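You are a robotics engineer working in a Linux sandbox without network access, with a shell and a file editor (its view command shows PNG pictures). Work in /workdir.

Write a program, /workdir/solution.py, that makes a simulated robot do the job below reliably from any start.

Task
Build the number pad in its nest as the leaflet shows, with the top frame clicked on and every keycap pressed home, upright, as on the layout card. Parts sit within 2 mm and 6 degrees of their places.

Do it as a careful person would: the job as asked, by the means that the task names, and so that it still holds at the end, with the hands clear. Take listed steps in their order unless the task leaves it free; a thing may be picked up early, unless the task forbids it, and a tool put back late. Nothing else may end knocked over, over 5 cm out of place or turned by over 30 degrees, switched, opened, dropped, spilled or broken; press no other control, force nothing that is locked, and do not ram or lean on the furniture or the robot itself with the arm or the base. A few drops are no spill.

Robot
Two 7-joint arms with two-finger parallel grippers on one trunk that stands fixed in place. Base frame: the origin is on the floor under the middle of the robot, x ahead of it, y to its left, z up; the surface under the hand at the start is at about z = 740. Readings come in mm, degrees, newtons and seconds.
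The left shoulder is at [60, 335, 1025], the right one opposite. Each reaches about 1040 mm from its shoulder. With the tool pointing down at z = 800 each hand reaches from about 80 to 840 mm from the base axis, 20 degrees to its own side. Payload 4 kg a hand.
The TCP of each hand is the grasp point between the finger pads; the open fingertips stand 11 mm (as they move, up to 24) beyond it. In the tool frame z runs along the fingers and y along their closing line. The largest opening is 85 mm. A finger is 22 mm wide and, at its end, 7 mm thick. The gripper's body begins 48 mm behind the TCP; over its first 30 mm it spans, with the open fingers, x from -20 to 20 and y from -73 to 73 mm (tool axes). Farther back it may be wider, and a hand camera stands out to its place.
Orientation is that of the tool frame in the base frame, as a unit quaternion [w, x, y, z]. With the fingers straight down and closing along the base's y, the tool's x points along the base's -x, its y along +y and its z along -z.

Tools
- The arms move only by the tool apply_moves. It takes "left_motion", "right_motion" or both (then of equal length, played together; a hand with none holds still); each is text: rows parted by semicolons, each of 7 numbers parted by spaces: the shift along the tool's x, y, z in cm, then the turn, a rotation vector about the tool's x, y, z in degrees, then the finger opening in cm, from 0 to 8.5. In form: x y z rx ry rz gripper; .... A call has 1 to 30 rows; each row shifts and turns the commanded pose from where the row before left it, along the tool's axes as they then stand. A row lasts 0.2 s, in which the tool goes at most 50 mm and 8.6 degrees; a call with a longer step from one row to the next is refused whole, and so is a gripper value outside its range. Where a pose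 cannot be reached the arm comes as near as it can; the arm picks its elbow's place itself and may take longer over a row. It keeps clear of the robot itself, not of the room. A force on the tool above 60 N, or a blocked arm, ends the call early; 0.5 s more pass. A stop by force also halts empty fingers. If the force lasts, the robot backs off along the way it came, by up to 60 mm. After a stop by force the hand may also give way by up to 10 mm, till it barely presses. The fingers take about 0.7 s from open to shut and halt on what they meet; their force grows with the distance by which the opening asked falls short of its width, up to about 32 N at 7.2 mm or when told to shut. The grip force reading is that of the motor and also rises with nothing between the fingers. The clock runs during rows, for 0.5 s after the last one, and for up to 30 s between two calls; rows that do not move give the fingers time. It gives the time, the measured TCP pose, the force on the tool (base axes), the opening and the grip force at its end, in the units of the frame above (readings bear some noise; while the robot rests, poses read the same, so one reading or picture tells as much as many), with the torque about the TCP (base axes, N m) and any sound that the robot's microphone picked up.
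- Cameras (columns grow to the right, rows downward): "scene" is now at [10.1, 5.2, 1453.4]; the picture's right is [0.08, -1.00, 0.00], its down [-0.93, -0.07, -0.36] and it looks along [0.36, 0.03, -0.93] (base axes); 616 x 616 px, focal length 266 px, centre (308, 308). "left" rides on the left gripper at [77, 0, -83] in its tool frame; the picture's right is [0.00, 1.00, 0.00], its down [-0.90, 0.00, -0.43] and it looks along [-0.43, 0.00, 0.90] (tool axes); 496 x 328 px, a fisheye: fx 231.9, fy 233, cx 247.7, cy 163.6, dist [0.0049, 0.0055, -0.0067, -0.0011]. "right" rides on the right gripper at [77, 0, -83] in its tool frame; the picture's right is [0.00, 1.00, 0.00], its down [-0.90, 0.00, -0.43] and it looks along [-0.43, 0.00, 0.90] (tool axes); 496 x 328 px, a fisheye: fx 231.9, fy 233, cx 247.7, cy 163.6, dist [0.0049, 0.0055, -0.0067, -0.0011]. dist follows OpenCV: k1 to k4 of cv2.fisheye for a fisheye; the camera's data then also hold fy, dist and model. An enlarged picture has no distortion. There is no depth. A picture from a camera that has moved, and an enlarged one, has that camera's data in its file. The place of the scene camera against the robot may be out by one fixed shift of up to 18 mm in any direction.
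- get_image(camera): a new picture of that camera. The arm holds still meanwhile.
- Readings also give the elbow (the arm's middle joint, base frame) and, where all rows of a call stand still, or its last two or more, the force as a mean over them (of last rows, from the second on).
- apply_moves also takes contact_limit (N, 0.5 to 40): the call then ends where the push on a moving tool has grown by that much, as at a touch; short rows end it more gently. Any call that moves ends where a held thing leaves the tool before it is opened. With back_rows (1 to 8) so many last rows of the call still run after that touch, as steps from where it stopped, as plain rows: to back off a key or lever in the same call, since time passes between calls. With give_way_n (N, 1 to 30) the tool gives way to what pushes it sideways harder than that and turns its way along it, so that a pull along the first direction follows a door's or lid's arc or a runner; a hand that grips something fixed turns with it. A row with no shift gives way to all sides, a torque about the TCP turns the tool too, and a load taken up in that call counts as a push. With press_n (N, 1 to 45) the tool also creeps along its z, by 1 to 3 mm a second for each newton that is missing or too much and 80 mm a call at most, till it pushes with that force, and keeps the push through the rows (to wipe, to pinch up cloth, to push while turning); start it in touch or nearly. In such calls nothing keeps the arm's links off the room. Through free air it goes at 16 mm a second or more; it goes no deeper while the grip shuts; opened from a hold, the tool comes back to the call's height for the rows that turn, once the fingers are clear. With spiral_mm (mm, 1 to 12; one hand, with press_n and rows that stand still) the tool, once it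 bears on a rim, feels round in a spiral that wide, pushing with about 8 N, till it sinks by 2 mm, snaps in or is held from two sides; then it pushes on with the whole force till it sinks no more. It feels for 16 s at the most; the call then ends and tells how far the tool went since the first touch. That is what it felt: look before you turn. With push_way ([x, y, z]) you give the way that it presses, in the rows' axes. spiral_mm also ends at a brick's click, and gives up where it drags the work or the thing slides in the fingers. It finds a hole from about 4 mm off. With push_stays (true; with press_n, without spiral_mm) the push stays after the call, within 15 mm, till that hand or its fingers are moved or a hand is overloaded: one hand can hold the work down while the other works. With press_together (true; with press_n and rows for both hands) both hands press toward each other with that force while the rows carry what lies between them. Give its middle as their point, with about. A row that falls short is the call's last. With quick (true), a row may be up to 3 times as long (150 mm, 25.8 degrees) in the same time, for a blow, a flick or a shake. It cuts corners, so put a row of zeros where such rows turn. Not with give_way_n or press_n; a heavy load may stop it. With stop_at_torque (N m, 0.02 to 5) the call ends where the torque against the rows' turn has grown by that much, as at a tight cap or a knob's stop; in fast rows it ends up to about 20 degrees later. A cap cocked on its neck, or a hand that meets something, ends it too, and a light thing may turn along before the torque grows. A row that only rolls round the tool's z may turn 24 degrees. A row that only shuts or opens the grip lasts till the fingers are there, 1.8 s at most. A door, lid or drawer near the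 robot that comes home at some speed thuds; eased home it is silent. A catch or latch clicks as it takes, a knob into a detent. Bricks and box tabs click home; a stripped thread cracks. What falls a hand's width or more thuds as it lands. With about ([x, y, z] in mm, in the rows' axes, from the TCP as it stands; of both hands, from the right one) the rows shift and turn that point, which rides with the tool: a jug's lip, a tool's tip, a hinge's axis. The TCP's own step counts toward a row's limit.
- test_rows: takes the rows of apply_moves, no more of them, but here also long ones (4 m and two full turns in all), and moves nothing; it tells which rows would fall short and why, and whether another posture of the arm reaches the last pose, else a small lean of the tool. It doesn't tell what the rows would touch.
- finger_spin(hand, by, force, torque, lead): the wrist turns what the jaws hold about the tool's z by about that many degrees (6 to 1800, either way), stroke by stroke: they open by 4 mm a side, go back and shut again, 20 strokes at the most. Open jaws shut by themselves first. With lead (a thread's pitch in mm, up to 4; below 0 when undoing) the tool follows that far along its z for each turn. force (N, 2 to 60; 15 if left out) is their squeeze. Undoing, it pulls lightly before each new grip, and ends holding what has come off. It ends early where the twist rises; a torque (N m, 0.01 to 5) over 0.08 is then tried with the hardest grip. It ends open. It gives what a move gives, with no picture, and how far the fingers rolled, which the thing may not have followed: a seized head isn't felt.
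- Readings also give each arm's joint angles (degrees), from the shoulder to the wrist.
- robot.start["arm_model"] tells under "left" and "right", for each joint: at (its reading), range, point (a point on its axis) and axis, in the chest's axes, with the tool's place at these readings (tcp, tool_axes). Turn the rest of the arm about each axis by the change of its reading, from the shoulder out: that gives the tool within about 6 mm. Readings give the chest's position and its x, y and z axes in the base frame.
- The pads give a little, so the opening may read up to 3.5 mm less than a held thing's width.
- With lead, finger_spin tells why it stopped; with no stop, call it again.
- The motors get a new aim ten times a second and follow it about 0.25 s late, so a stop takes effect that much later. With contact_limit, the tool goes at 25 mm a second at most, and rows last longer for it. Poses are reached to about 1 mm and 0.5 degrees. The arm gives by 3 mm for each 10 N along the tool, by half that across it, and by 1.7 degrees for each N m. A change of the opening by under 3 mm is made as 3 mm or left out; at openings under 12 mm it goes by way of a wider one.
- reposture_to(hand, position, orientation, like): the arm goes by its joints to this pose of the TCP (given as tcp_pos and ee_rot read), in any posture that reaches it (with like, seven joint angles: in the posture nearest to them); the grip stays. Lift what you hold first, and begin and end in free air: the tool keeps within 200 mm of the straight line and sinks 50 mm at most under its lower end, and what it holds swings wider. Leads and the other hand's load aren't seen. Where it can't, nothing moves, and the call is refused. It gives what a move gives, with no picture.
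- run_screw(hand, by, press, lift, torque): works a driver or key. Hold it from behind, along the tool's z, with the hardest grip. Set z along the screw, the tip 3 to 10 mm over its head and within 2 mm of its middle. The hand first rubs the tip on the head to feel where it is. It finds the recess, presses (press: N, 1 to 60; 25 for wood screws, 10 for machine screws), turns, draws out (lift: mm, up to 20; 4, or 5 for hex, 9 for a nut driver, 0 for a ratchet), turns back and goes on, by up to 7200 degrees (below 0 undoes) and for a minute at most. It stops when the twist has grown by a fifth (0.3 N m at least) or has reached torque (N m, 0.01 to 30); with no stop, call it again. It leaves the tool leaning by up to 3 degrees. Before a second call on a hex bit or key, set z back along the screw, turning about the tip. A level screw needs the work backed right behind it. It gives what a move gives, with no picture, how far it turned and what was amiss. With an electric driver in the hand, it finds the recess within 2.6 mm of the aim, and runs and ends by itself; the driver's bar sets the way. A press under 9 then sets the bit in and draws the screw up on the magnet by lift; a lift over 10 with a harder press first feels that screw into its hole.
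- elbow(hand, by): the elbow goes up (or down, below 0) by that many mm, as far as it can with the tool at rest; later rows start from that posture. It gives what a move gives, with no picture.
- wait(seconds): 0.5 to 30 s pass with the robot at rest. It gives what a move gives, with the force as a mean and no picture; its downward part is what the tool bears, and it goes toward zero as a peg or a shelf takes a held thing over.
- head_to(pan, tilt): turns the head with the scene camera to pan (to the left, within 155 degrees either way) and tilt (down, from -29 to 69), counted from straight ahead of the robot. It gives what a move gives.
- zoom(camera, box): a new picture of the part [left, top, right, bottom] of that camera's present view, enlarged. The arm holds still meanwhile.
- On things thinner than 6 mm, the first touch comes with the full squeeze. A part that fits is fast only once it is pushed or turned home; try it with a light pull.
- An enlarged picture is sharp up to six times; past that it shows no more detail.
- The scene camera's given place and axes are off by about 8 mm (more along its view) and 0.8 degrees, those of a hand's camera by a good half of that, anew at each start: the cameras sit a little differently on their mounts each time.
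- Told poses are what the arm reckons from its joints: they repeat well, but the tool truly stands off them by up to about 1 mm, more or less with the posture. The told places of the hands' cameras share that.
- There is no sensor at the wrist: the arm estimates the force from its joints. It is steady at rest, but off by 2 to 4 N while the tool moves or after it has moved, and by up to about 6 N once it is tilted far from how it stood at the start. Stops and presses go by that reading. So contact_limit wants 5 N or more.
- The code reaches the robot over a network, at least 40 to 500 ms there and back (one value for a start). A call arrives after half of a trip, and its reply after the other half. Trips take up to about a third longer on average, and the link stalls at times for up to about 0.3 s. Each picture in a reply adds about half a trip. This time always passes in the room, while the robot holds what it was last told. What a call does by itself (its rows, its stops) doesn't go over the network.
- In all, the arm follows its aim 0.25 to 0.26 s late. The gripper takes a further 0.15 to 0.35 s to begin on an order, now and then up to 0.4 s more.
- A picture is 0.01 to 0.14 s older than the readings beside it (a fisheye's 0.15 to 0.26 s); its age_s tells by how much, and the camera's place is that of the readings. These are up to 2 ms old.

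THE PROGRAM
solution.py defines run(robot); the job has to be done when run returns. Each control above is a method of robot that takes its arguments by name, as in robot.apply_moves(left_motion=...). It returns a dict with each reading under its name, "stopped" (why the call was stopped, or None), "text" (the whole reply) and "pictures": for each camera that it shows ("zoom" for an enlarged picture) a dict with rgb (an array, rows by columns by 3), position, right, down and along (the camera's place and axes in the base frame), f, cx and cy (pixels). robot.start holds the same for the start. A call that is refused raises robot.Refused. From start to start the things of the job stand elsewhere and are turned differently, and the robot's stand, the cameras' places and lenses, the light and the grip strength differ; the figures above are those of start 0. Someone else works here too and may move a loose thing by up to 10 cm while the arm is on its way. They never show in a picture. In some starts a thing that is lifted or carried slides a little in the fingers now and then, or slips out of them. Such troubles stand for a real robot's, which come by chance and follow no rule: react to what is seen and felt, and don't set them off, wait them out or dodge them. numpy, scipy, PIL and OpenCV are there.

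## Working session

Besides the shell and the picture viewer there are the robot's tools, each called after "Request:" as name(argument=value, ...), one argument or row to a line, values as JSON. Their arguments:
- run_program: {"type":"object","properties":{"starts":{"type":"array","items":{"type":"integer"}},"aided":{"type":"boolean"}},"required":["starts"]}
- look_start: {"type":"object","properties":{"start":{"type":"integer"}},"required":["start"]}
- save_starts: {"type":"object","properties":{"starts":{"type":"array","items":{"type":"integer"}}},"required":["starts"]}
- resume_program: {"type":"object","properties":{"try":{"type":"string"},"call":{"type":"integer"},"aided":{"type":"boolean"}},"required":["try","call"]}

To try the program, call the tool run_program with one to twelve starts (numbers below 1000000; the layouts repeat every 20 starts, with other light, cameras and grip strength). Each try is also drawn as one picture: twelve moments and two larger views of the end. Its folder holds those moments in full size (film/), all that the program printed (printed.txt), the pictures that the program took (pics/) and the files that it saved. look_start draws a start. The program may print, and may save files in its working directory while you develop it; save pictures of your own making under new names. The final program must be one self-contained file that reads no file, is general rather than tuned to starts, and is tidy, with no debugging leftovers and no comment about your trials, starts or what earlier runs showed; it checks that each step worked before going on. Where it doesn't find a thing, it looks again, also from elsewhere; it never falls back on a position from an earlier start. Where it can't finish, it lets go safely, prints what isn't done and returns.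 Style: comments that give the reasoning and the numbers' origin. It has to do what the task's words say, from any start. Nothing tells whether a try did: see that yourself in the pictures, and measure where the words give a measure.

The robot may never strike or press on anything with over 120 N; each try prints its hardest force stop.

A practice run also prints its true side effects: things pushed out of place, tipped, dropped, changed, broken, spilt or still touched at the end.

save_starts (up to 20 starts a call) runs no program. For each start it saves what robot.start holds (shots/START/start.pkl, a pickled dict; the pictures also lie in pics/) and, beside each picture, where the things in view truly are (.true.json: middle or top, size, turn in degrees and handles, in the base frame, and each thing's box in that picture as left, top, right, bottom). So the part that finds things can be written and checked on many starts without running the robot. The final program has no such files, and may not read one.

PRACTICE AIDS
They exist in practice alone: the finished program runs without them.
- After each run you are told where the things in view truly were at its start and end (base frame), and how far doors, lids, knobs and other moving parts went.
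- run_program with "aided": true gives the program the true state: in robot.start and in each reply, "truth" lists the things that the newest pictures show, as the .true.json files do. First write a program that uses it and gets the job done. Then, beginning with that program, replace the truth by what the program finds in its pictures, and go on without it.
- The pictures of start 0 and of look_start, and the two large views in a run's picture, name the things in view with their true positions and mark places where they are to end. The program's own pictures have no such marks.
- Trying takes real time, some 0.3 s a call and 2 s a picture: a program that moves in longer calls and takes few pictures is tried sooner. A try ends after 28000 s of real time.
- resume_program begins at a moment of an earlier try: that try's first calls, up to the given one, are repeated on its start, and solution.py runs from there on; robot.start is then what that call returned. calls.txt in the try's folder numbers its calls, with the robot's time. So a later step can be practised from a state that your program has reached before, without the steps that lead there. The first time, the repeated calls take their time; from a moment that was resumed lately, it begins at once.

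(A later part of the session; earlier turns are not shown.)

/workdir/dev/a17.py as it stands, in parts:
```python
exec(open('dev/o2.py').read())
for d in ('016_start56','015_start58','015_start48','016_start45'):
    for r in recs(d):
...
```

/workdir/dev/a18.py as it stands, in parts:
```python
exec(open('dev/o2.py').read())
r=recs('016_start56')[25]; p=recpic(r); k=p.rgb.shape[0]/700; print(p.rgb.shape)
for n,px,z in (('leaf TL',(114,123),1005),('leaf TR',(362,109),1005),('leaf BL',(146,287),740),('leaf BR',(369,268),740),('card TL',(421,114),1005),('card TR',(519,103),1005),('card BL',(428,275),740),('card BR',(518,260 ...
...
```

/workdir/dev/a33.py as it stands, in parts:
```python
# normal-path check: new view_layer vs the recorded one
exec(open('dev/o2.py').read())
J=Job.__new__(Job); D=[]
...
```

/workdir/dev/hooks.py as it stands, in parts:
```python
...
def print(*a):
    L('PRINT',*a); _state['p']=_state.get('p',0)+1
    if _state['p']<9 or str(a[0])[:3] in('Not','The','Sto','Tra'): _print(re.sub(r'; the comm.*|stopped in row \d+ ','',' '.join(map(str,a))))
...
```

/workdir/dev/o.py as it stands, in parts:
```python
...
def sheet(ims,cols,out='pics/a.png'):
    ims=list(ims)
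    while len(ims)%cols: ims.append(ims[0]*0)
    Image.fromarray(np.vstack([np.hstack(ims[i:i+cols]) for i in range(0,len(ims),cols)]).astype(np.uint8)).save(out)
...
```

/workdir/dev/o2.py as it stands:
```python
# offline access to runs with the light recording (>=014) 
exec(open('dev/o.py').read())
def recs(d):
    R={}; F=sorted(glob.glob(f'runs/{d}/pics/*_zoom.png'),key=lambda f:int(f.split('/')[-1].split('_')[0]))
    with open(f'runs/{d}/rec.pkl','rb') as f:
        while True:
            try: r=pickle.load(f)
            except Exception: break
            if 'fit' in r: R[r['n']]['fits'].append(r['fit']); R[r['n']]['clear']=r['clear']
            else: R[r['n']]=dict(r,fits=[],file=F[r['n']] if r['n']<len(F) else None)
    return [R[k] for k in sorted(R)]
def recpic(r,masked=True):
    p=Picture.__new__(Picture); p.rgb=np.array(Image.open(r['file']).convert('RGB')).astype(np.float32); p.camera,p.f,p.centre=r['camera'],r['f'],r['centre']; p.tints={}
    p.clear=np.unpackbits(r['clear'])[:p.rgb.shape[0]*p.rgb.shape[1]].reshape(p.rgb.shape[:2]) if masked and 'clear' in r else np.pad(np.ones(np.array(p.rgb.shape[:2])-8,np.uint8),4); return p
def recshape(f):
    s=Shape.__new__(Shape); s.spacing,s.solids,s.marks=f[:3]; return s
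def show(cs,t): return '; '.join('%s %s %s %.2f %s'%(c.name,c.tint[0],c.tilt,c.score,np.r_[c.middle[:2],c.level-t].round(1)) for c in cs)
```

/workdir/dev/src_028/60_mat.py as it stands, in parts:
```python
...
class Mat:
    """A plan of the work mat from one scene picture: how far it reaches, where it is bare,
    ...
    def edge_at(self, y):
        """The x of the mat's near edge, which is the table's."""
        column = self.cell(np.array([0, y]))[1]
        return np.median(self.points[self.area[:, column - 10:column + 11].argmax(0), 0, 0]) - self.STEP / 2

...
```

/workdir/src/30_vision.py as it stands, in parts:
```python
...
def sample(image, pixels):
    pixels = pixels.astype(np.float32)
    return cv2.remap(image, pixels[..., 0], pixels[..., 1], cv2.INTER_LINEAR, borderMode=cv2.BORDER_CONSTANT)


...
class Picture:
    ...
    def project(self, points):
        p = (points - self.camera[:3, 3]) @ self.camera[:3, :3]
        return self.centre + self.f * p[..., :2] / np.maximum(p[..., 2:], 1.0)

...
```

View /workdir/pics/a.png

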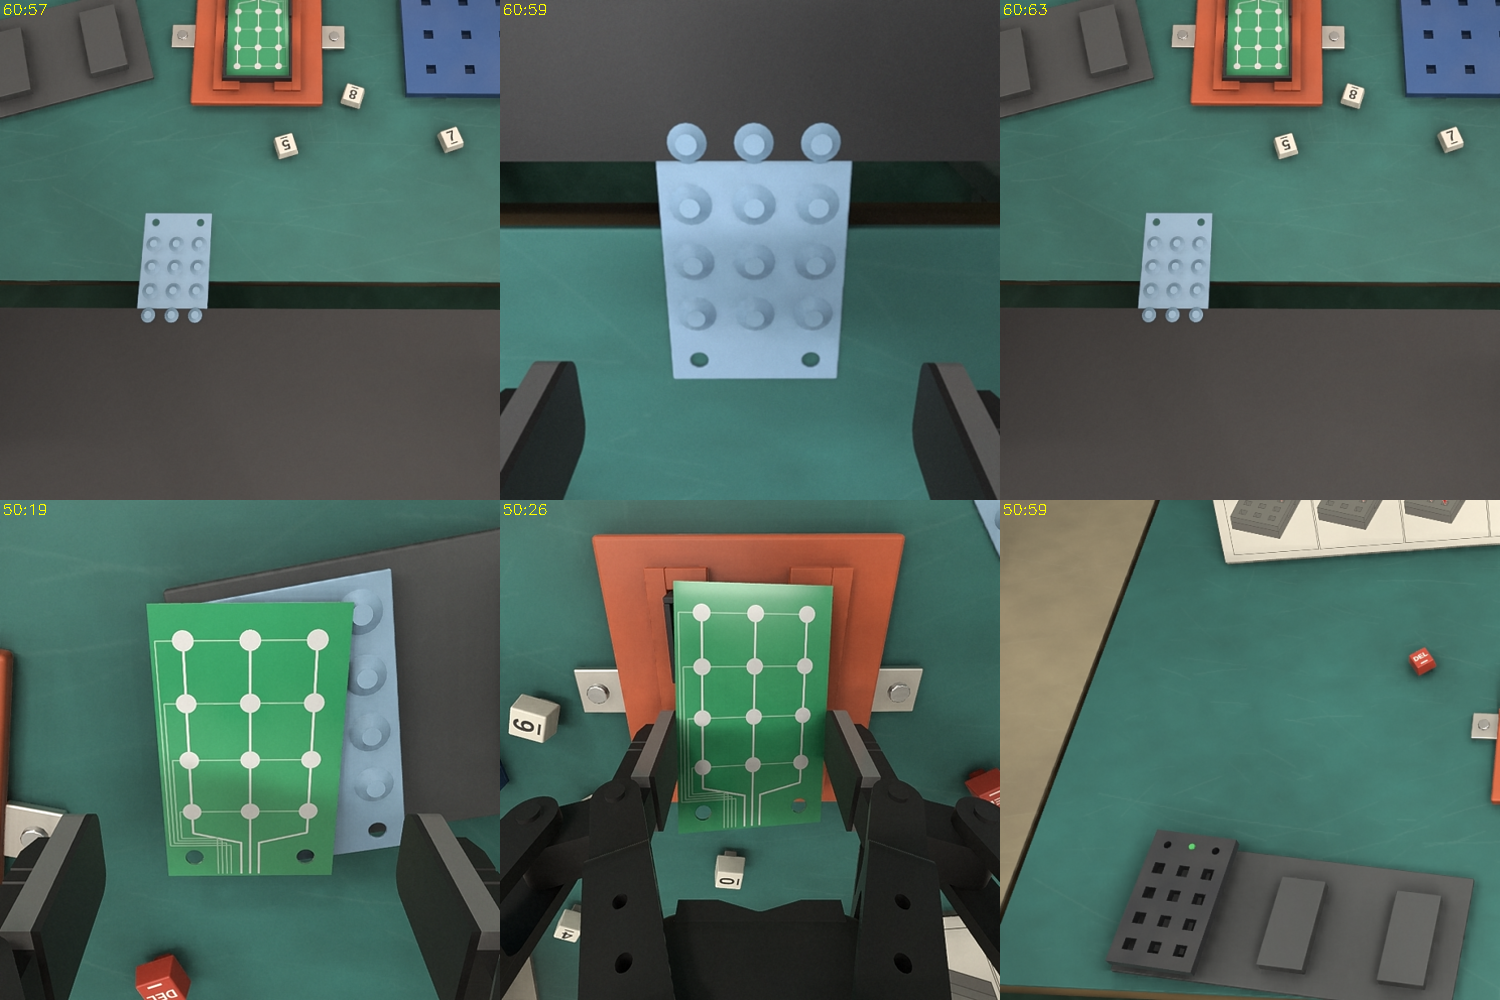

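```bash
cd /workdir; cat > dev/a34.py <<'P'
exec(open('dev/o2.py').read())
ims=[]
for d in ['028_start60','028_start41','016_start44','016_start56','014_start35','028_start50','028_start43','016_start45']:
    r=[r for r in recs(d) if 'survey' in r['who']][0]; p=recpic(r,False)
    x,y=np.meshgrid(np.arange(350,100,-1.),np.arange(500,-500,-1.),indexing='ij')
    im=sample(p.rgb,p.project(np.stack([x,y,0*x+740],-1))).astype(np.uint8)
    m=Mat(p,r['nest'][0]); print(d,r['nest'][0][:3,3],m.edge_at(100))
    for xx in(150,200,250): im[350-xx,::4]=(255,255,0)
    cv2.putText(im,d,(2,12),0,.45,(255,255,0)); ims.append(im[60:])
sheet(ims,1)
P
python3 dev/a34.py; dev/lay.sh 029_start41 | grep -v "s 0\.[0-7]" | cut -c1-80 | head -60
```

```text
028_start60 [409.78  24.51 740.3 ] 183.7817084568183
028_start41 [410.74  74.72 739.9 ] 184.74484874280978
016_start44 [410.01  74.51 740.7 ] 184.00853205117522
016_start56 [410.39 -74.67 740.2 ] 184.3907796212216
014_start35 [409.43 -24.96 739.7 ] 183.4335952646341
028_start50 [459.15  24.97 739.6 ] 233.15037266703683
028_start43 [509.  -24.6 739.2] 279.00239566554825
016_start45 [559.47  24.77 740.6 ] 333.4655156796988
   #14s 0.93 [424, 307, 757, -1, -1, 24]
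   #15l 0.93 [426, 309, 757, 0, -1, 24]
56.1 l lower<pick_layer [426.1, 308.9, 773.2] 24 69.5/0N F 2 2 -1 
57.6 l set_grip<pick_la [426.1, 308.9, 773.3] 24 56.8/7N F 2 1 -0 
58.6 CHAOS green membrane row 2 6 [8. 116.9 54.44]
65.3 PRINT the green membrane: it is not in the fingers
   #16l 0.27 [405, 75, 772, 2, 1, 180]
68.5 PRINT the green membrane: not where it was
   #17s 0.96 [411, 178, 757, 5, -13, 7]
   #18l 0.87 [414, 179, 754, 6, -15, 7]
80.6 l lower<pick_layer [395.3, 175.5, 766.0] 7 69.2/0N F 1 2 1 
83.6 l set_grip<pick_la [395.0, 172.5, 768.7] 7 56.0/0N F 2 2 0 
84.8 l set_grip<pick_la [395.0, 172.9, 768.7] 7 68.8/0N F 1 3 -0 
90.6 l lower<push_layer [477.9, 179.9, 785.7] 7 6.5/0N F 1 2 0 
94.2 l push_layer<lay<w [413.4, 171.9, 787.4] 7 6.5/0N F 1 1 -1 
95.0 l push_layer<lay<w [416.8, 172.7, 791.4] 7 6.5/0N F 2 1 -1 
   #19s 0.88 [397, 175, 755, 0, -13, 5]
   #20l 0.87 [400, 177, 752, 1, -15, 5]
105.5 l lower<pick_layer [382.2, 175.8, 763.4] 5 69.2/0N F 1 3 1 
107.3 l set_grip<pick_la [382.1, 174.8, 763.9] 5 56.8/11N F 1 2 0 
   #21l 0.91 [410, 74, 778, 0, 0, 1]
113.0 l lower<place_laye [397.0, 74.4, 782.2] -0 56.8/11N F 2 2 -0 
   #22l 0.89 [411, 75, 755, 0, -1, 0]
   #23s 1.00 [463, 230, 755, -1, 0, 23]
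   #24l 1.00 [463, 231, 756, 0, 0, 23]
124.6 l lower<pick_layer [463.3, 230.5, 772.2] 23 69.2/0N F 1 1 0 
126.7 l set_grip<pick_la [463.3, 230.6, 772.3] 23 56.8/9N F 1 1 0 
127.7 CHAOS blue dome sheet row 2 5 [19.9 58.39 53.84]
132.6 PRINT the blue dome sheet: it is not in the fingers
   #25l 0.92 [412, 75, 754, 0, 0, 0]
135.8 PRINT the blue dome sheet: not where it was
   #27s 1.00 [430, 141, 748, -19, 0, 10]
   #28l 1.00 [430, 141, 750, -18, 0, 11]
149.0 l lower<pick_layer [432.3, 149.5, 772.6] 10 69.2/0N F 2 1 -0 TOUCH
149.8 l set_grip<pick_la [432.3, 149.5, 772.6] 10 69.2/0N F 2 1 -0 
156.5 l lower<push_layer [489.7, 173.6, 767.0] 11 6.0/0N F 2 2 -2 
160.1 l push_layer<lay<w [425.5, 162.0, 768.2] 11 6.0/0N F 2 2 2 
160.8 l push_layer<lay<w [428.2, 161.6, 771.2] 11 6.0/0N F 2 1 -0 
   #30s 0.98 [371, 139, 746, -15, -1, 11]
   #31l 0.97 [371, 139, 747, -13, -1, 11]
172.7 l lower<pick_layer [370.9, 143.5, 768.0] 11 69.5/0N F 2 2 2 TOUCH
173.6 l set_grip<pick_la [371.0, 143.4, 768.0] 11 69.5/0N F 2 2 2 
181.5 l lower<pick_cap<m [273.2, 132.1, 774.7] 16 30.5/0N F 0 1 0 
189.6 l lower<set_down<m [299.4, -144.4, 775.1] -19 16.8/7N F 2 2 1 
   #35s 0.98 [371, 139, 746, -15, -1, 11]
   #36l 0.97 [371, 139, 748, -13, -1, 11]
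205.6 l lower<pick_layer [370.3, 143.6, 768.1] 11 69.2/0N F 2 2 2 TOUCH
206.4 l set_grip<pick_la [370.3, 143.5, 768.2] 11 69.2/0N F 2 2 1 
213.0 l lower<push_layer [429.7, 172.5, 768.8] 11 5.5/0N F 1 1 0 TOUCH
216.6 l push_layer<lay<w [365.1, 160.1, 770.7] 11 5.5/0N F 2 2 -0 
217.4 l push_layer<lay<w [369.2, 159.4, 774.2] 11 5.5/0N F 1 2 0 
   #38s 0.99 [354, 138, 744, -15, 0, 11]
   #39l 0.94 [353, 138, 747, -14, 0, 11]
228.8 l lower<pick_layer [354.0, 143.4, 768.1] 11 69.2/1N F 0 2 3 TOUCH
229.6 l set_grip<pick_la [354.0, 143.2, 768.1] 11 69.2/1N F 0 2 3 
236.3 l lower<push_layer [414.7, 156.4, 771.0] 11 6.8/0N F 1 1 2 TOUCH
239.8 l push_layer<lay<w [350.9, 144.4, 773.2] 11 6.8/0N F 4 3 1 
240.6 l push_layer<lay<w [353.9, 144.1, 776.4] 11 6.8/0N F 2 2 -1 
   #41s 0.99 [323, 143, 743, -2, -6, 1]
   #42l 1.00 [324, 143, 745, 0, -7, 1]
```

View /workdir/pics/a.png

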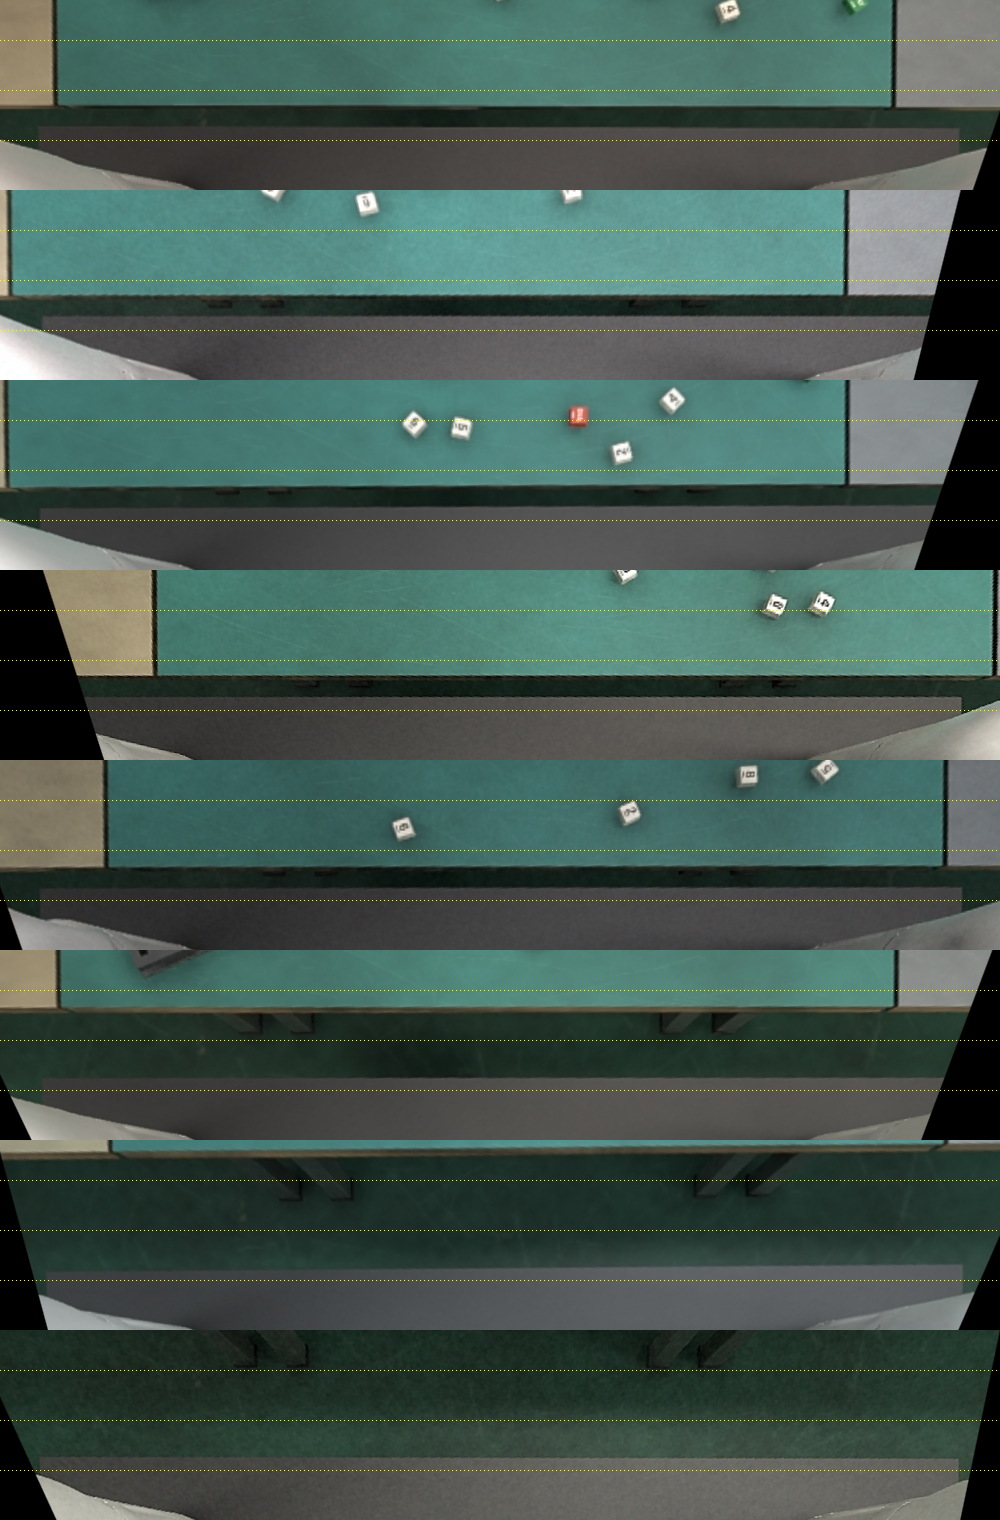

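```bash
cd /workdir; ls; cat build.sh; wc -l src/*.py; cat src/00_head.py src/10_geometry.py
```

```text
__pycache__
build.sh
dev
mont.py
pics
runs
shots
solution.py
src
start0
#!/bin/bash
cd /workdir; cat src/*.py > solution.py; [ "$1" = dev ] && cat dev/hooks.py $2 >> solution.py; python3 -m py_compile solution.py && wc -l solution.py
   19 src/00_head.py
   71 src/10_geometry.py
  234 src/30_vision.py
  197 src/40_parts.py
  245 src/50_robot.py
   90 src/60_mat.py
  819 src/70_job.py
 1675 total
"""Builds the number pad in its nest: membrane, dome sheet, top frame, then the keycaps by rows.

The scene camera finds the parts and reads the keycaps. Each hand camera is calibrated on the
nest and then does the fine work: it measures a part before the grip, measures it again in the
fingers together with its target, and checks it once it is in place.
"""
import re
from collections import Counter, namedtuple
from contextlib import contextmanager
from functools import cache, partial
from itertools import product
from operator import itemgetter

import cv2
import numpy as np
from scipy.optimize import least_squares
from scipy.spatial.transform import Rotation

TABLE_Z = 740.0      # as the task gives it; each hand measures it again by touch


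# ------------------------------------------------------------------ geometry
# Poses are 4 x 4 matrices in the base frame, in mm; angles are in degrees.

def pose(position=(0, 0, 0), rotation=np.eye(3)):
    T = np.eye(4)
    T[:3, :3], T[:3, 3] = rotation, position
    return T


def turn(axis, angle):
    """Rotation matrix about 'x', 'y' or 'z'."""
    return Rotation.from_euler(axis, angle, degrees=True).as_matrix()


def flat(x, y, z, yaw=0.0):
    return pose((x, y, z), turn('z', yaw))


def nudge(step):
    """The pose of a shift (mm) and a rotation vector (degrees), six numbers."""
    return pose(step[:3], Rotation.from_rotvec(step[3:], degrees=True).as_matrix())


def apply(T, points):
    return np.asarray(points, float) @ T[:3, :3].T + T[:3, 3]


def raised(T, height):
    return pose((0, 0, height)) @ T


def rotvec(R):
    return Rotation.from_matrix(R[:3, :3]).as_rotvec(degrees=True)


def step_of(T):
    """The six numbers that `nudge` makes this pose from."""
    return np.r_[T[:3, 3], rotvec(T)]


def yaw_of(T):
    return float(np.degrees(np.arctan2(T[1, 0], T[0, 0])))


def tilt_of(T):
    return float(np.degrees(np.arccos(np.clip(T[2, 2], -1, 1))))


def wrap(angle, period=360.0):
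    return (angle + period / 2) % period - period / 2


def apart(A, B):
    """Horizontal distance between two poses."""
    return float(np.linalg.norm(A[:2, 3] - B[:2, 3]))


# Fingers straight down, closing along y, the hand camera on the -x side.
DOWN = pose(rotation=np.diag([-1.0, 1.0, -1.0]))


def tip_reach(opening):
    """How far the fingertips stand beyond the TCP: they swing on an arc."""
    return float(np.interp(opening, [0, 18, 30, 45, 57, 70, 85], [23.7, 24, 23.5, 21.8, 19.5, 16.1, 11]))


def tool_at(tips, opening):
    """Tool pose that puts the fingertips at the origin of `tips`, pointing along its -z."""
    return tips @ pose((0, 0, tip_reach(opening))) @ DOWN
```

```bash
cd /workdir; cat src/70_job.py
```

```text
# ----------------------------------------------------------------------- job

# A cap squirts out of a grip under 2.5 mm deep. At this depth its stem is 2.5 mm into the hole
# when the fingertips reach the seated caps.
CAP_GRIP_DEPTH = 4.0
DOUBTFUL, CLEAR = 0.5, 0.68      # scores above which a cap's pose is likely, and sure
# Widths between the pads: an upright cap near its top, any cap across its skirt, its stem,
# and the most for a cap that lies anyhow.
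NEAR_TOP, SKIRT, STEM, ANYHOW = 16.2, 17.9, 7.9, 24.0

# Where the gripper's body begins, and the camera's housing, in the tool's frame.
HAND_CORNERS = np.vstack([rectangle(40, 132, -48), rectangle(40, 40, -70, 77)])

# A way to take a keycap: the fingertips' frame, the width between them, and by how many degrees
# to turn it up before it is set down at the free spot. With None for that, it goes to its hole.
Grasp = namedtuple('Grasp', 'tips width turn_up')
# A planned grasp: the arm, the tool's pose at the grip, the width, and the cap's pose when let go.
Transfer = namedtuple('Transfer', 'arm grasp width release')


class Job:

    def __init__(self, robot):
        self.robot = robot
        self.arms = [Arm(robot, 'left'), Arm(robot, 'right')]
        self.scene = Camera(robot, 'scene', robot.start['pictures']['scene'])
        self.nest = self.mat = self.spot = None
        self.loose = []          # loose keycaps as last seen
        self.snags = []          # transfers that have failed since the last good grip
        self.phantoms = []       # places where a closer look has shown an unclear cap to be none
        self.brought = None      # the key that was last carried toward its hole
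        self.pushes = 0          # how often a leaning layer has been pushed
        self.done = []           # names of the layers and keys that are in place

    def use(self, arm):
        """Only one arm is over the work at a time."""
        for other in self.arms:
            if other is not arm:
                other.park()
        return arm

    def clear_hands(self):
        self.use(None)

    def overview(self, point, radius):
        self.clear_hands()
        return self.scene.look(point, radius)

    def scene_views(self, offsets, radius):
        """Places at these offsets from the nest, each with its picture by the scene camera."""
        for x, y in offsets:
            place = self.nest[:3, 3] + [x, y, 0]
            yield place, self.overview(place, radius)

    def hand_views(self, offsets, radius, yaws=(0,)):
        """The same by a hand camera, from high enough to take the place in and to clear the cards."""
        for (x, y), yaw in product(offsets, yaws):
            place = self.nest[:3, 3] + [x, y, 0]
            arm = self.arms[int(place[1] < 0)]
            hover = flat(*place, arm.sign * yaw) @ pose((-radius / 3, 0, 40 + radius)) @ DOWN
            if self.use(arm).effort([hover]) < np.inf:
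                arm.travel(hover, grip=85, still=2)
                yield place, arm.look(place, radius)

    def attempt(self, what, step, tries):
        """Repeat `step` till it reports success, letting go and backing off after each mishap."""
        for _ in range(tries):
            try:
                if step():
                    return
            except Mishap as mishap:
                print('%s: %s' % (what, mishap))
                self.let_go()
        raise Mishap('gave up on ' + what)

    def let_go(self):
        for arm in self.arms:
            if arm.holding:
                # Whatever may still be between the fingers is set down first.
                arm.lower(raised(arm.tool, arm.table + tip_reach(arm.opening) + 2 - arm.tool[2, 3]))
                arm.set_grip(arm.opening + 10)
            arm.rise()

    # The nest

    def find_nest(self):
        """Place the nest by the scene camera, good to some 30 mm; turn the head if it doesn't show."""
        for pan in (None, 0, 35, -35):
            if pan is not None:
                self.robot.head_to(pan=pan, tilt=58)
                self.scene = Camera(self.robot, 'scene', self.robot.get_image(camera='scene')['pictures']['scene'])
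            middle = flat(480, 0, TABLE_Z)
            picture = self.overview(middle[:3, 3], 380)
            score, self.nest = search(picture, NEST, [middle @ flat(0, 0, 0, a) for a in range(-90, 90, 4)], 300, 3)[0]
            if score > 0.55:
                return True
        return False

    def calibrate(self, arm):
        """Measure the hand camera's misplacement and the nest's pose together.

        The misplacement turns with the hand while the nest doesn't, so three views tell them
        apart, all but their heights. A touch on the case's floor settles those.
        """
        views, nest = [], self.nest
        for yaw in (0, 90, 180):
            self.use(arm).travel(flat(*nest[:2, 3], TABLE_Z + 120, arm.sign * yaw) @ pose((15, 0, 0)) @ DOWN,
                                 grip=85, still=2)
            picture = arm.look(nest[:3, 3], 130)
            guesses = [search(picture, NEST, [nest @ flat(0, 0, dz, a) for a in (-4, -2, 0, 2, 4)], 45, 1.5)[0]
                       for dz in (-12, -6, 0, 6, 12)]
            seen, agreement = fit(picture, NEST, max(guesses, key=lambda guess: guess[0])[1],
                                  [10, 10, 10, 2, 2, 3], (5, 2, 1, 0.6))
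            if agreement < 0.7:
                raise Mishap('the nest is not clear in the hand camera')
            # The gold contacts mark the keypad's top.
            seen = max((seen @ flat(0, 0, 0, a) for a in (0, 180)),
                       key=lambda T: search(picture, CONTACTS, [T], 2, 0.4)[0][0])
            views.append((arm.tool, arm.tool @ np.linalg.inv(arm.tool @ arm.camera.error) @ seen))
            arm.camera.error, nest = self.solve_views(views, TABLE_Z)
        floor = tool_at(flat(*nest[:2, 3], TABLE_Z + FLOOR, arm.sign * 90), 0)
        arm.go(raised(floor, 25), grip=0)
        if not arm.move(raised(floor, -25), row_mm=3, contact_limit=6):
            raise Mishap('the floor of the case was not felt')
        arm.camera.error, arm.nest = self.solve_views(views, arm.tool[2, 3] - tip_reach(0) - FLOOR)
        self.nest = arm.nest
        arm.rise()
        return True

    @staticmethod
    def solve_views(views, table):
        """The camera's error and the nest's pose that make (tool, nest as seen) pairs agree."""
        corners, first = rectangle(140, 120, PLATE), views[0][1]

        def nest(x):
            return flat(*first[:2, 3] + x[6:8], table, yaw_of(first) + x[8])

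        def misses(x):
            seen = [apply(tool @ nudge(x[:6]) @ np.linalg.inv(tool) @ T, corners) for tool, T in views]
            # Told poses are good to about 0.7 mm, the camera's place to 5 mm and 0.5 degrees.
            return np.r_[np.ravel(seen - apply(nest(x), corners)) / 0.7, x[:6] / [5, 5, 5, 0.5, 0.5, 0.5]]

        x = least_squares(misses, np.zeros(9)).x
        return nudge(x[:6]), nest(x)

    def calibrate_scene(self):
        """Set the scene camera right by the nest that the hands have measured."""
        picture = self.overview(self.nest[:3, 3], 130)
        seen = search(picture, NEST, [self.nest @ flat(0, 0, 0, a) for a in (-2, 0, 2)], 45, 2)[0][1]
        seen, agreement = fit(picture, NEST, seen, [30, 30, 20, 0.6, 0.6, 2], (8, 4, 2, 1.5, 1))
        if agreement < 0.7:
            raise Mishap('the nest is not clear in the scene camera')
        self.scene.error = self.nest @ np.linalg.inv(seen) @ self.scene.error
        return True

    # The three layers

    @staticmethod
    def fit_layer(picture, layer, *how):
        """As `fit`. The two sheets have one outline, so the colour of the face has to agree too."""
        T, agreement = fit(picture, layer.shape, *how)
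        face = picture.grid(T, 25, 2)
        face = picture.shows(layer.colour, face)[sample(picture.clear, face) > 0] if layer.colour else [1]
        return T, agreement * (np.sum(face) > 0.3 * len(face))

    def best_account(self, picture, layer, guesses, count):
        """The best (pose, agreement) that comes of the `count` likeliest guesses."""
        return max((self.fit_layer(picture, layer, T, [3, 3, 3, 5, 5, 3], (4, 2, 1, 0.6))
                    for _, T in search(picture, layer.shape, guesses, 26, 1.2)[:count]), key=itemgetter(1))

    def true_way(self, picture, layer, account):
        """A grid of holes or dots also fits a row off, or turned. With the tilt known, the true way stands out."""
        turned = [account[0] @ flat(0, 0, 0, quarter) for quarter in (0, 90, 180, 270)]
        other = self.best_account(picture, layer, turned, 3)
        return other if other[1] > account[1] + 0.03 else account

    def measure_layer(self, picture, layer, near, table):
        """The best (pose, agreement) close to the pose `near`, however the layer may lie."""
        pixel, accounts = picture.project(near[:3, 3]), []
        for rests in LAYER_RESTS:
            guesses = [flat(*picture.onto(pixel, table + level), yaw_of(near) + a) @ nudge([0, 0, 0, roll, pitch, 0])
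                       for level, roll, pitch in rests for a in [*range(-12, 13, 4), *range(168, 193, 4)]]
            account = self.best_account(picture, layer, guesses, 1 + len(rests) // 20)
            accounts.append(self.true_way(picture, layer, account))
            if accounts[-1][1] > 0.85:
                break
        return max(accounts, key=itemgetter(1))

    def layer_hints(self, picture, layer, place):
        """Rough (pose, agreement) pairs from the whole picture: first with the layer flat, then leaning each way."""
        for roll, pitch in ((0, 0), (24, 0), (-24, 0), (0, 18), (0, -18)):
            guesses = [flat(*place[:2], place[2] + PEDESTAL, yaw) @ nudge([0, 0, 0, roll, pitch, 0])
                       for yaw in range(0, 360, 4)]
            found = search(picture, layer.shape, guesses, 180, 1.5)
            # The other sheet may match better, so the best few different places are tried.
            for k, (_, T) in enumerate(found[:12]):
                if all(apart(T, other) > 20 for _, other in found[:k]):
                    yield self.fit_layer(picture, layer, T, [5, 5, 6, 8, 5, 4], (5, 2.5, 1.5))

    def find_layer(self, layer):
        """Look on the left, where the parts rest stands, then in the nest, then farther round."""
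        tiles = [(-30, 260), (0, 0), (-200, 260), (-200, 0), (0, -260)]
        for views in (self.scene_views(tiles, 210), self.hand_views(tiles, 170)):
            hints = []
            for place, picture in views:
                for T, agreement in self.layer_hints(picture, layer, place):
                    if agreement > 0.8:
                        return self.true_way(picture, layer, (T, agreement))[0]
                    hints.append((T, agreement, picture))
            accounts = [self.measure_layer(picture, layer, T, self.nest[2, 3])
                        for T, _, picture in sorted(hints, key=itemgetter(1))[-3:]]
            T, agreement = max(accounts, key=itemgetter(1), default=(None, 0))
            if agreement > 0.6:
                return T
        raise Mishap('not found')

    def view_layer(self, arm, layer, near):
        T, agreement = self.measure_layer(arm.look(near[:3, 3], 75), layer, near, arm.table)
        if agreement < 0.55:
            raise Mishap('not where it was')
        return T

    def layer_grasp(self, arm, layer, T, half_turn):
        """Fingers at the middle of the long sides, where the case's walls leave gaps for them."""
        tips = flat(*T[:2, 3], T[2, 3] + layer.tips[0], yaw_of(T))
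        if apart(T, arm.nest) < 10:
            _, y, z = apply(np.linalg.inv(arm.nest), tips[:3, 3])
            tips = arm.nest @ pose((0, y, max(z, layer.seat + 0.5)))
        elif tilt_of(T) > 4:
            # What it leans on is under its higher end, so the fingers keep toward the lower one.
            tips = T @ pose((-np.clip(60 * T[2, 0], -20, 20), 0, layer.tips[0]))
        elif T[0, 3] - self.mat.edge_at(T[1, 3]) < 18:
            # It stands over the table's edge, which the fingers pass by 7 mm.
            tips = tips @ pose(((self.mat.edge_at(T[1, 3]) - 18 - T[0, 3]) * np.sign(T[0, 0]), 0, 0))
        return tool_at(tips @ flat(0, 0, 0, half_turn), layer.width)

    def hand_for(self, layer, T):
        """The arm, and the half turn of its hand, that bring the layer from T to the case most easily."""
        efforts = {}
        for arm, half_turn in product(self.arms, (0, 180)):
            grasp = self.layer_grasp(arm, layer, T, half_turn)
            target = self.layer_grasp(arm, layer, raised(arm.nest, layer.seat), half_turn)
            efforts[arm, half_turn] = arm.effort([arm.above(grasp), grasp, arm.above(grasp), arm.above(target)])
        if min(efforts.values()) == np.inf:
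            raise Mishap('out of reach')
        return min(efforts, key=efforts.get)

    def lay(self, layer):
        """One attempt to bring a layer from wherever it lies into the case."""
        T = self.find_layer(layer)
        arm, half_turn = self.hand_for(layer, T)
        for _ in range(4):
            hover = tool_at(flat(*T[:3, 3], yaw_of(T) + half_turn), layer.width)
            self.use(arm).travel(arm.above(hover), grip=layer.width + 12, still=2)
            expected, T = T, self.view_layer(arm, layer, T)
            if abs(wrap(yaw_of(T) - yaw_of(expected))) > 45:
                arm, half_turn = self.hand_for(layer, T)
                continue
            # In the case no corner stands more than 2.5 mm off; one on a wall or pin is 6 mm up.
            off = apply(np.linalg.inv(raised(arm.nest, layer.seat)) @ T, layer.body) - layer.body
            if np.abs(off).max() < 3:
                return layer is not TOP_FRAME or self.press(arm, pose((0, 0, FRAME_TOP)), (32, 42))
            if not self.pick_layer(arm, layer, self.layer_grasp(arm, layer, T, half_turn)):
                self.push_layer(layer, T)
                break
            self.place_layer(arm, layer, np.linalg.inv(arm.tool) @ T)
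            T = raised(arm.nest, layer.seat)
        return False

    @staticmethod
    def pick_layer(arm, layer, grasp):
        """Returns False if the fingers can't get low enough beside it."""
        highest = grasp[2, 3] + layer.tips[1] - layer.tips[0]
        arm.travel(grasp @ pose((0, 0, -14)))
        arm.lower(grasp, row_mm=4)
        # At times the rubber sheet squashes instead of bearing the grip. A new grip mostly
        # mends that; else 3 mm more give the 2 N that are enough to carry it.
        for more in (0, 0, 0, 3):
            if arm.tool[2, 3] < highest:
                arm.set_grip(layer.width - layer.squeeze - more, holding=True, still=3)
            # The tips swing down as they close. If they meet something then, they lift the hand.
            if arm.tool[2, 3] >= highest or arm.opening > layer.width + 2:
                break
            if more or arm.opening > layer.width - 1:
                return True
< truncated lines 288-520 >
...    cost = 6 * cap.distance(pads.mean(0)) + sum(2 * max(0, 8 - self.mat.room_at(pad)) for pad in pads)
        # The case is the one wall that a cap may lie against.
        fingers = apply(np.linalg.inv(self.nest) @ grasp, [(x, y, tip_reach(width)) for x in (-11, 0, 11)
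                                                           for y in (-outer - 7, 4 - outer, outer - 4, outer + 7)])
        cost += 200 * max(0, (FRAME[4] + [1, 1, FRAME_TOP - 9] - np.abs(fingers)).min(1).max())
        others = [other.middle for other in self.loose if not other.rivals(cap)]
        others += [apply(self.seat(self.nest, name), CAP_MIDDLE) for name in self.seated()]
        for other in others:
            cost += sum(10 * max(0, 18 - np.linalg.norm((other - pad)[:2])) for pad in pads if pad[2] < other[2] + 8)
        hand = apply(grasp, HAND_CORNERS)
        cost += 40 * max(self.mat.depth_in_cards(corner) for corner in [*pads, *hand])
        cost += sum(max(0, 30 - self.mat.room_at(corner)) for corner in hand if corner[2] < self.nest[2, 3] + 60)
        for snag in self.snags:
            if apart(snag.grasp, grasp) < 20:
                cost += 100 * (snag.arm is arm) + 100 * (abs(snag.grasp[:3, 1] @ grasp[:3, 1]) > 0.9)
        return cost

    @staticmethod
    def clear_of(width):
        """The opening that leaves some 6 mm of play on each side of a cap."""
        return max(30, width + 12)

    def free_spot(self, arm, cap):
        """A bare place to set this cap down. It stays the same as long as it is free."""
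        others = [other for other in self.loose if not other.rivals(cap)]
        if (self.spot is None or self.mat.room_at(self.spot) < 35
                or any(other.distance(self.spot) < 45 for other in others)):
            # Both arms work best some 450 mm straight ahead. The layers' way is kept clear till they are in.
            near = (450, 0) if TOP_FRAME.name in self.done else self.nest[:2, 3] - (0, 200)
            self.spot = self.mat.free_spot(others, near)
        return np.r_[self.spot, arm.table]

    def releases(self, arm, cap, grasp):
        """Poses in which this arm might let the cap go at the free spot."""
        spot = self.free_spot(arm, cap)
        # Turning up happens about the closing line, with the hand leaning back toward its shoulder.
        way = spot - arm.shoulder
        for aside in (0, -45, 45):
            yaw = np.degrees(np.arctan2(way[1], way[0])) + aside + (180 if grasp.turn_up else 0)
            change = turn('z', yaw) @ turn('y', grasp.turn_up) @ turn('z', -yaw_of(grasp.tips))
            yield resting(spot, change @ cap.pose[:3, :3])

    def plan(self, cap):
        """The cheapest way to move this cap on."""
        best, cheapest = None, np.inf
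        for rank, grasps in enumerate(self.grasps(cap)):
            for arm, way in product(self.arms, grasps):
                grasp = tool_at(way.tips, way.width)
                cost = 250 * rank + self.risk(cap, arm, grasp, way.width)
                if cost >= cheapest or cost + arm.effort([arm.above(grasp), grasp]) >= cheapest:
                    continue
                for release in [None] if way.turn_up is None else self.releases(arm, cap, way):
                    goal = self.seat(arm.nest, cap.name) if release is None else release
                    end = goal @ np.linalg.inv(cap.pose) @ grasp
                    total = cost + arm.effort([arm.above(grasp), grasp, arm.above(grasp), arm.above(end), end])
                    if total < cheapest:
                        best, cheapest = Transfer(arm, grasp, way.width, release), total
        if best is None:
            for arm in self.arms:
                arm.reset_posture()
            raise Mishap('out of reach')
        return best

    @contextmanager
    def trying(self, transfer):
        """After a mishap the transfer counts against itself, and no cap's place is trusted."""
        try:
            yield
        except Mishap:
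            self.snags.append(transfer)
            self.loose = []
            raise

    def approach(self, cap):
        """Hover over the cap till the plan made from there holds; returns the cap and the plan."""
        transfer = self.plan(cap)
        for look in range(4):
            with self.trying(transfer):
                arm = self.use(transfer.arm)
                arm.travel(arm.above(transfer.grasp), grip=self.clear_of(transfer.width), still=2)
                cap = self.view_cap(arm, cap)
            if cap.score < CLEAR and look == 0:
                # Glare can wipe out a legend; from another side it shows.
                self.snags.append(transfer)
            transfer = self.plan(cap)
            miss = np.abs(step_of(np.linalg.inv(arm.tool) @ arm.above(transfer.grasp)))
            if transfer.arm is arm and miss[:3].max() < 12 and miss[3:].max() < 20:
                break
        return cap, transfer

    def pick_cap(self, cap, transfer):
        """Returns the cap's pose in the tool's frame."""
        arm = self.use(transfer.arm)
        arm.travel(raised(transfer.grasp, 18), grip=self.clear_of(transfer.width))
        short = arm.lower(transfer.grasp, row_mm=4)
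        # A cap that lies anyhow is taken as deep as the things round it allow.
        if short > (11 if transfer.width == ANYHOW else 2):
            raise Mishap('the fingers met something')
        if short > 2:
            arm.move(raised(arm.aim, 0.7))
        self.forget(cap)
        self.grip_cap(arm, transfer.width)
        held = np.linalg.inv(arm.tool) @ cap.pose
        held[1, 3] -= apply(held, CAP_MIDDLE)[1]      # the fingers centre it
        self.check_held(arm)
        arm.rise(row_mm=15)
        self.check_held(arm)
        return held

    @staticmethod
    def grip_cap(arm, width):
        """Some 8 N, from 2 mm short of its width. Out of a hard grip the tapered cap shoots far if it slips."""
        for opening in np.arange(width - 2, 4, -3.1):
            arm.set_grip(opening)
            if arm.squeezes:
                arm.holding = True
                break

    @staticmethod
    def check_held(arm):
        if not arm.squeezes:
            arm.holding = False
            raise Mishap('it is not in the fingers')

    def set_down(self, arm, cap, release, held):
        goal = raised(release, 0.3) @ np.linalg.inv(held)
        arm.travel(raised(goal, 10))
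        self.check_held(arm)
        arm.lower(goal, row_mm=2)
        arm.set_grip(self.clear_of(arm.opening))
        arm.rise(row_mm=15)
        expected = cap._replace(pose=release)
        arm.travel(arm.above(tool_at(flat(*expected.middle, yaw_of(arm.tool @ DOWN)), 16)), still=2)
        self.view_cap(arm, expected)

    def move_aside(self, cap):
        cap, transfer = self.approach(cap)
        with self.trying(transfer):
            self.set_down(transfer.arm, cap, transfer.release, self.pick_cap(cap, transfer))

    def comb_keys(self, tint):
        """A cap that lies on the seated keys doesn't show against them: feel for it, row by row."""
        arm = self.use(self.arms[int(self.nest[1, 3] < 0)])
        for name in self.seated()[::3]:
            row = arm.nest @ pose((HOLES[name][0], 0, KEY_TOP))
            grasp = tool_at(raised(row, 2.5), ANYHOW)
            arm.travel(raised(grasp, 16), grip=80)
            arm.lower(grasp, row_mm=4)
            self.grip_cap(arm, ANYHOW)
            if arm.holding:
                cap = Cap(None, tint, None, resting(row[:3, 3], row[:3, :3]), 0.0)
                release = resting(self.free_spot(arm, cap), row[:3, :3])
                self.set_down(arm, cap, release, np.linalg.inv(arm.tool) @ cap.pose)
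                return True
        return False

    # The keys

    @staticmethod
    def seat(nest, name):
        return nest @ pose((*HOLES[name], KEY_TOP))

    def fit_key(self, name):
        """One step toward getting this key in: put it in, or else turn or move a cap."""
        # A cap that slipped over its hole may well have dropped into it.
        brought, self.brought = self.brought, None
        if brought == name and self.in_holes([name]):
            return self.press_key(name)
        if not self.candidate(name):
            self.survey()
        if not self.candidate(name):
            self.phantoms = []
            if not self.comb_keys(CAP_TINTS[name]):
                raise Mishap('not found')
            return False
        cap, transfer = self.approach(self.candidate(name))
        arm, release = transfer.arm, transfer.release
        if release is None and cap.name != name:
            return False
        with self.trying(transfer):
            held = self.pick_cap(cap, transfer)
            self.snags = []
            if release is None:
                self.brought = name
                held = self.insert(arm, name, held)
                self.brought = None
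                if held is None:
                    if not self.in_holes([name]):
                        raise Mishap('not in its hole')
                    return self.press_key(name)
                # It is held too deep or askew: set it down for a new grip.
                release = resting(self.free_spot(arm, cap), self.nest[:3, :3])
            self.set_down(arm, cap, release, held)
        return False

    def insert(self, arm, name, held):
        """Start the stem in its hole and let go; the cap drops the rest of the way.

        If it doesn't enter, the fingers keep it, and its pose in them is returned.
        """
        shape = cap_shape(CAP_TINTS[name], name)
        entry = FRAME_TOP + CAP_HEIGHT - KEY_TOP      # height over its seat at which the stem enters
        # The camera judges least well toward itself, so the later tries feel that way.
        for aside in (0, 0.9, -0.9):
            arm.travel(raised(self.seat(arm.nest, name), entry + 8) @ np.linalg.inv(held), still=2)
            self.check_held(arm)
            expected = arm.tool @ held
            picture = arm.look(expected[:3, 3] - [0, 0, 8], 52)
            # Between the pads it can slide, and swing about the closing line.
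            guesses = [arm.tool @ nudge([0, 0, 0, 0, pitch, 0]) @ held for pitch in (0, -7, 7, -14, 14)]
            guesses = [pose(expected[:3, 3], guess[:3, :3]) for guess in guesses]
            T, agreement = fit(picture, shape, search(picture, shape, guesses, 6, 0.3)[0][1],
                               [3, 1, 1, 1.5, 6, 2], (1.0, 0.5, 0.4), expected, arm.tool[:3, :3])
            if agreement < 0.4:
                break
            held = np.linalg.inv(arm.tool) @ T
            picture.hide(apply(T, CAP_CORNERS * [1.1, 1.1, 1]))
            nest = self.refit_nest(arm, picture, pad_shape(self.seated()))
            seated = self.seat(nest, name) @ np.linalg.inv(held) @ pose((aside, 0, 0))
            # The height over `seated` at which the fingertips are level with the neighbouring keys.
            level = nest[2, 3] + KEY_TOP - apply(seated, rectangle(20, 20, tip_reach(NEAR_TOP)))[:, 2].min()
            if level > entry - 1.3:
                break
            arm.go(raised(seated, entry + 2), still=1)
            # Down till the stem is well in or the fingertips rest on the keys; a stop above both is the rim.
            if arm.lower(raised(seated, 2), row_mm=1.2) + 2 < (entry + max(level, 3)) / 2:
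                self.check_held(arm)
                arm.move(raised(arm.aim, 0.7))
                arm.set_grip(25)
                arm.move(raised(arm.aim, 14), row_mm=8)
                return None
        return held

    def hand_over_pad(self, place, grip, turned=0):
        """Bring the nearer hand's fingertips to that place of the nest, square to the pad."""
        arm = self.use(min(self.arms, key=lambda arm: apart(arm.tool, self.nest)))
        yaw = wrap(yaw_of(arm.tool @ DOWN) - yaw_of(arm.nest) + turned - arm.sign * 135) + arm.sign * 135
        arm.travel(tool_at(arm.nest @ flat(*place, 90 * round(yaw / 90)), grip), grip=grip, still=2)
        return arm

    def in_holes(self, names, turned=0):
        """Which of these keys show their legend upright at their seat. A cap that stands on the
        frame is 6 mm higher, which shifts its legend by 3 mm in the slanted view."""
        middle = np.mean([HOLES[name] for name in names], 0)
        # Shut fingers, ready to press, leave one key in view; open ones leave all.
        height, grip, radius = (30, 0, 37) if len(names) == 1 else (55, 85, 62)
        arm = self.hand_over_pad((*middle, KEY_TOP + height), grip, turned)
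        picture = arm.look(apply(arm.nest, (*middle, KEY_TOP)), radius)
        return {name for name in names if legend_match(picture, self.seat(arm.nest, name), name, 1.75) > 0.75}

    def press_key(self, name):
        """Press a key home; it snaps at about 10 N."""
        arm = min(self.arms, key=lambda arm: apart(arm.tool, self.nest))
        if not self.press(arm, pose((*HOLES[name], KEY_TOP)), (16, 28)):
            print('key %s: pressed with 28 N, but no snap was heard' % name)
        return True

    def inspect(self):
        """Strike from the list of things done each key that isn't seen in its place."""
        if any('pop' in arm.heard for arm in self.arms):
            # Some key has come loose again, by too little to see.
            for name in self.in_holes(KEYS):
                self.press(self.hand_over_pad((*HOLES[name], KEY_TOP + 20), 0), pose((*HOLES[name], KEY_TOP)), (16,))
        seen = self.in_holes(KEYS)
        if len(seen) < len(KEYS):
            seen |= self.in_holes(KEYS, turned=90)
        self.done = [name for name in self.done if name in seen or name not in KEYS]
        return True

    # The whole

    def build(self):
        self.attempt('the nest', self.find_nest, 1)
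        for arm in reversed(self.arms):
            self.attempt('the %s camera' % arm.side, partial(self.calibrate, arm), 3)
        self.attempt('the scene camera', self.calibrate_scene, 3)
        self.attempt('the keycaps', self.survey, 3)
        for layer in LAYERS:
            self.attempt('the ' + layer.name, partial(self.lay, layer), 15)
            self.done.append(layer.name)
        for _ in range(3):
            for name in KEYS:
                if name not in self.done:
                    # Turning up takes as many as four steps for each tipped cap.
                    self.attempt('key ' + name, partial(self.fit_key, name), 24)
                    self.done.append(name)
            self.attempt('the last look', self.inspect, 3)
            if set(KEYS) <= set(self.done):
                return


def run(robot):
    job = Job(robot)
    for step in (job.build, job.let_go, job.clear_hands):
        try:
            step()
        except (Mishap, robot.Refused) as problem:
            print('Stopped:', problem)
    missing = [name for name in [layer.name for layer in LAYERS] + KEYS if name not in job.done]
    print('Not done: ' + ', '.join(missing) if missing else 'The number pad is built.')
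```

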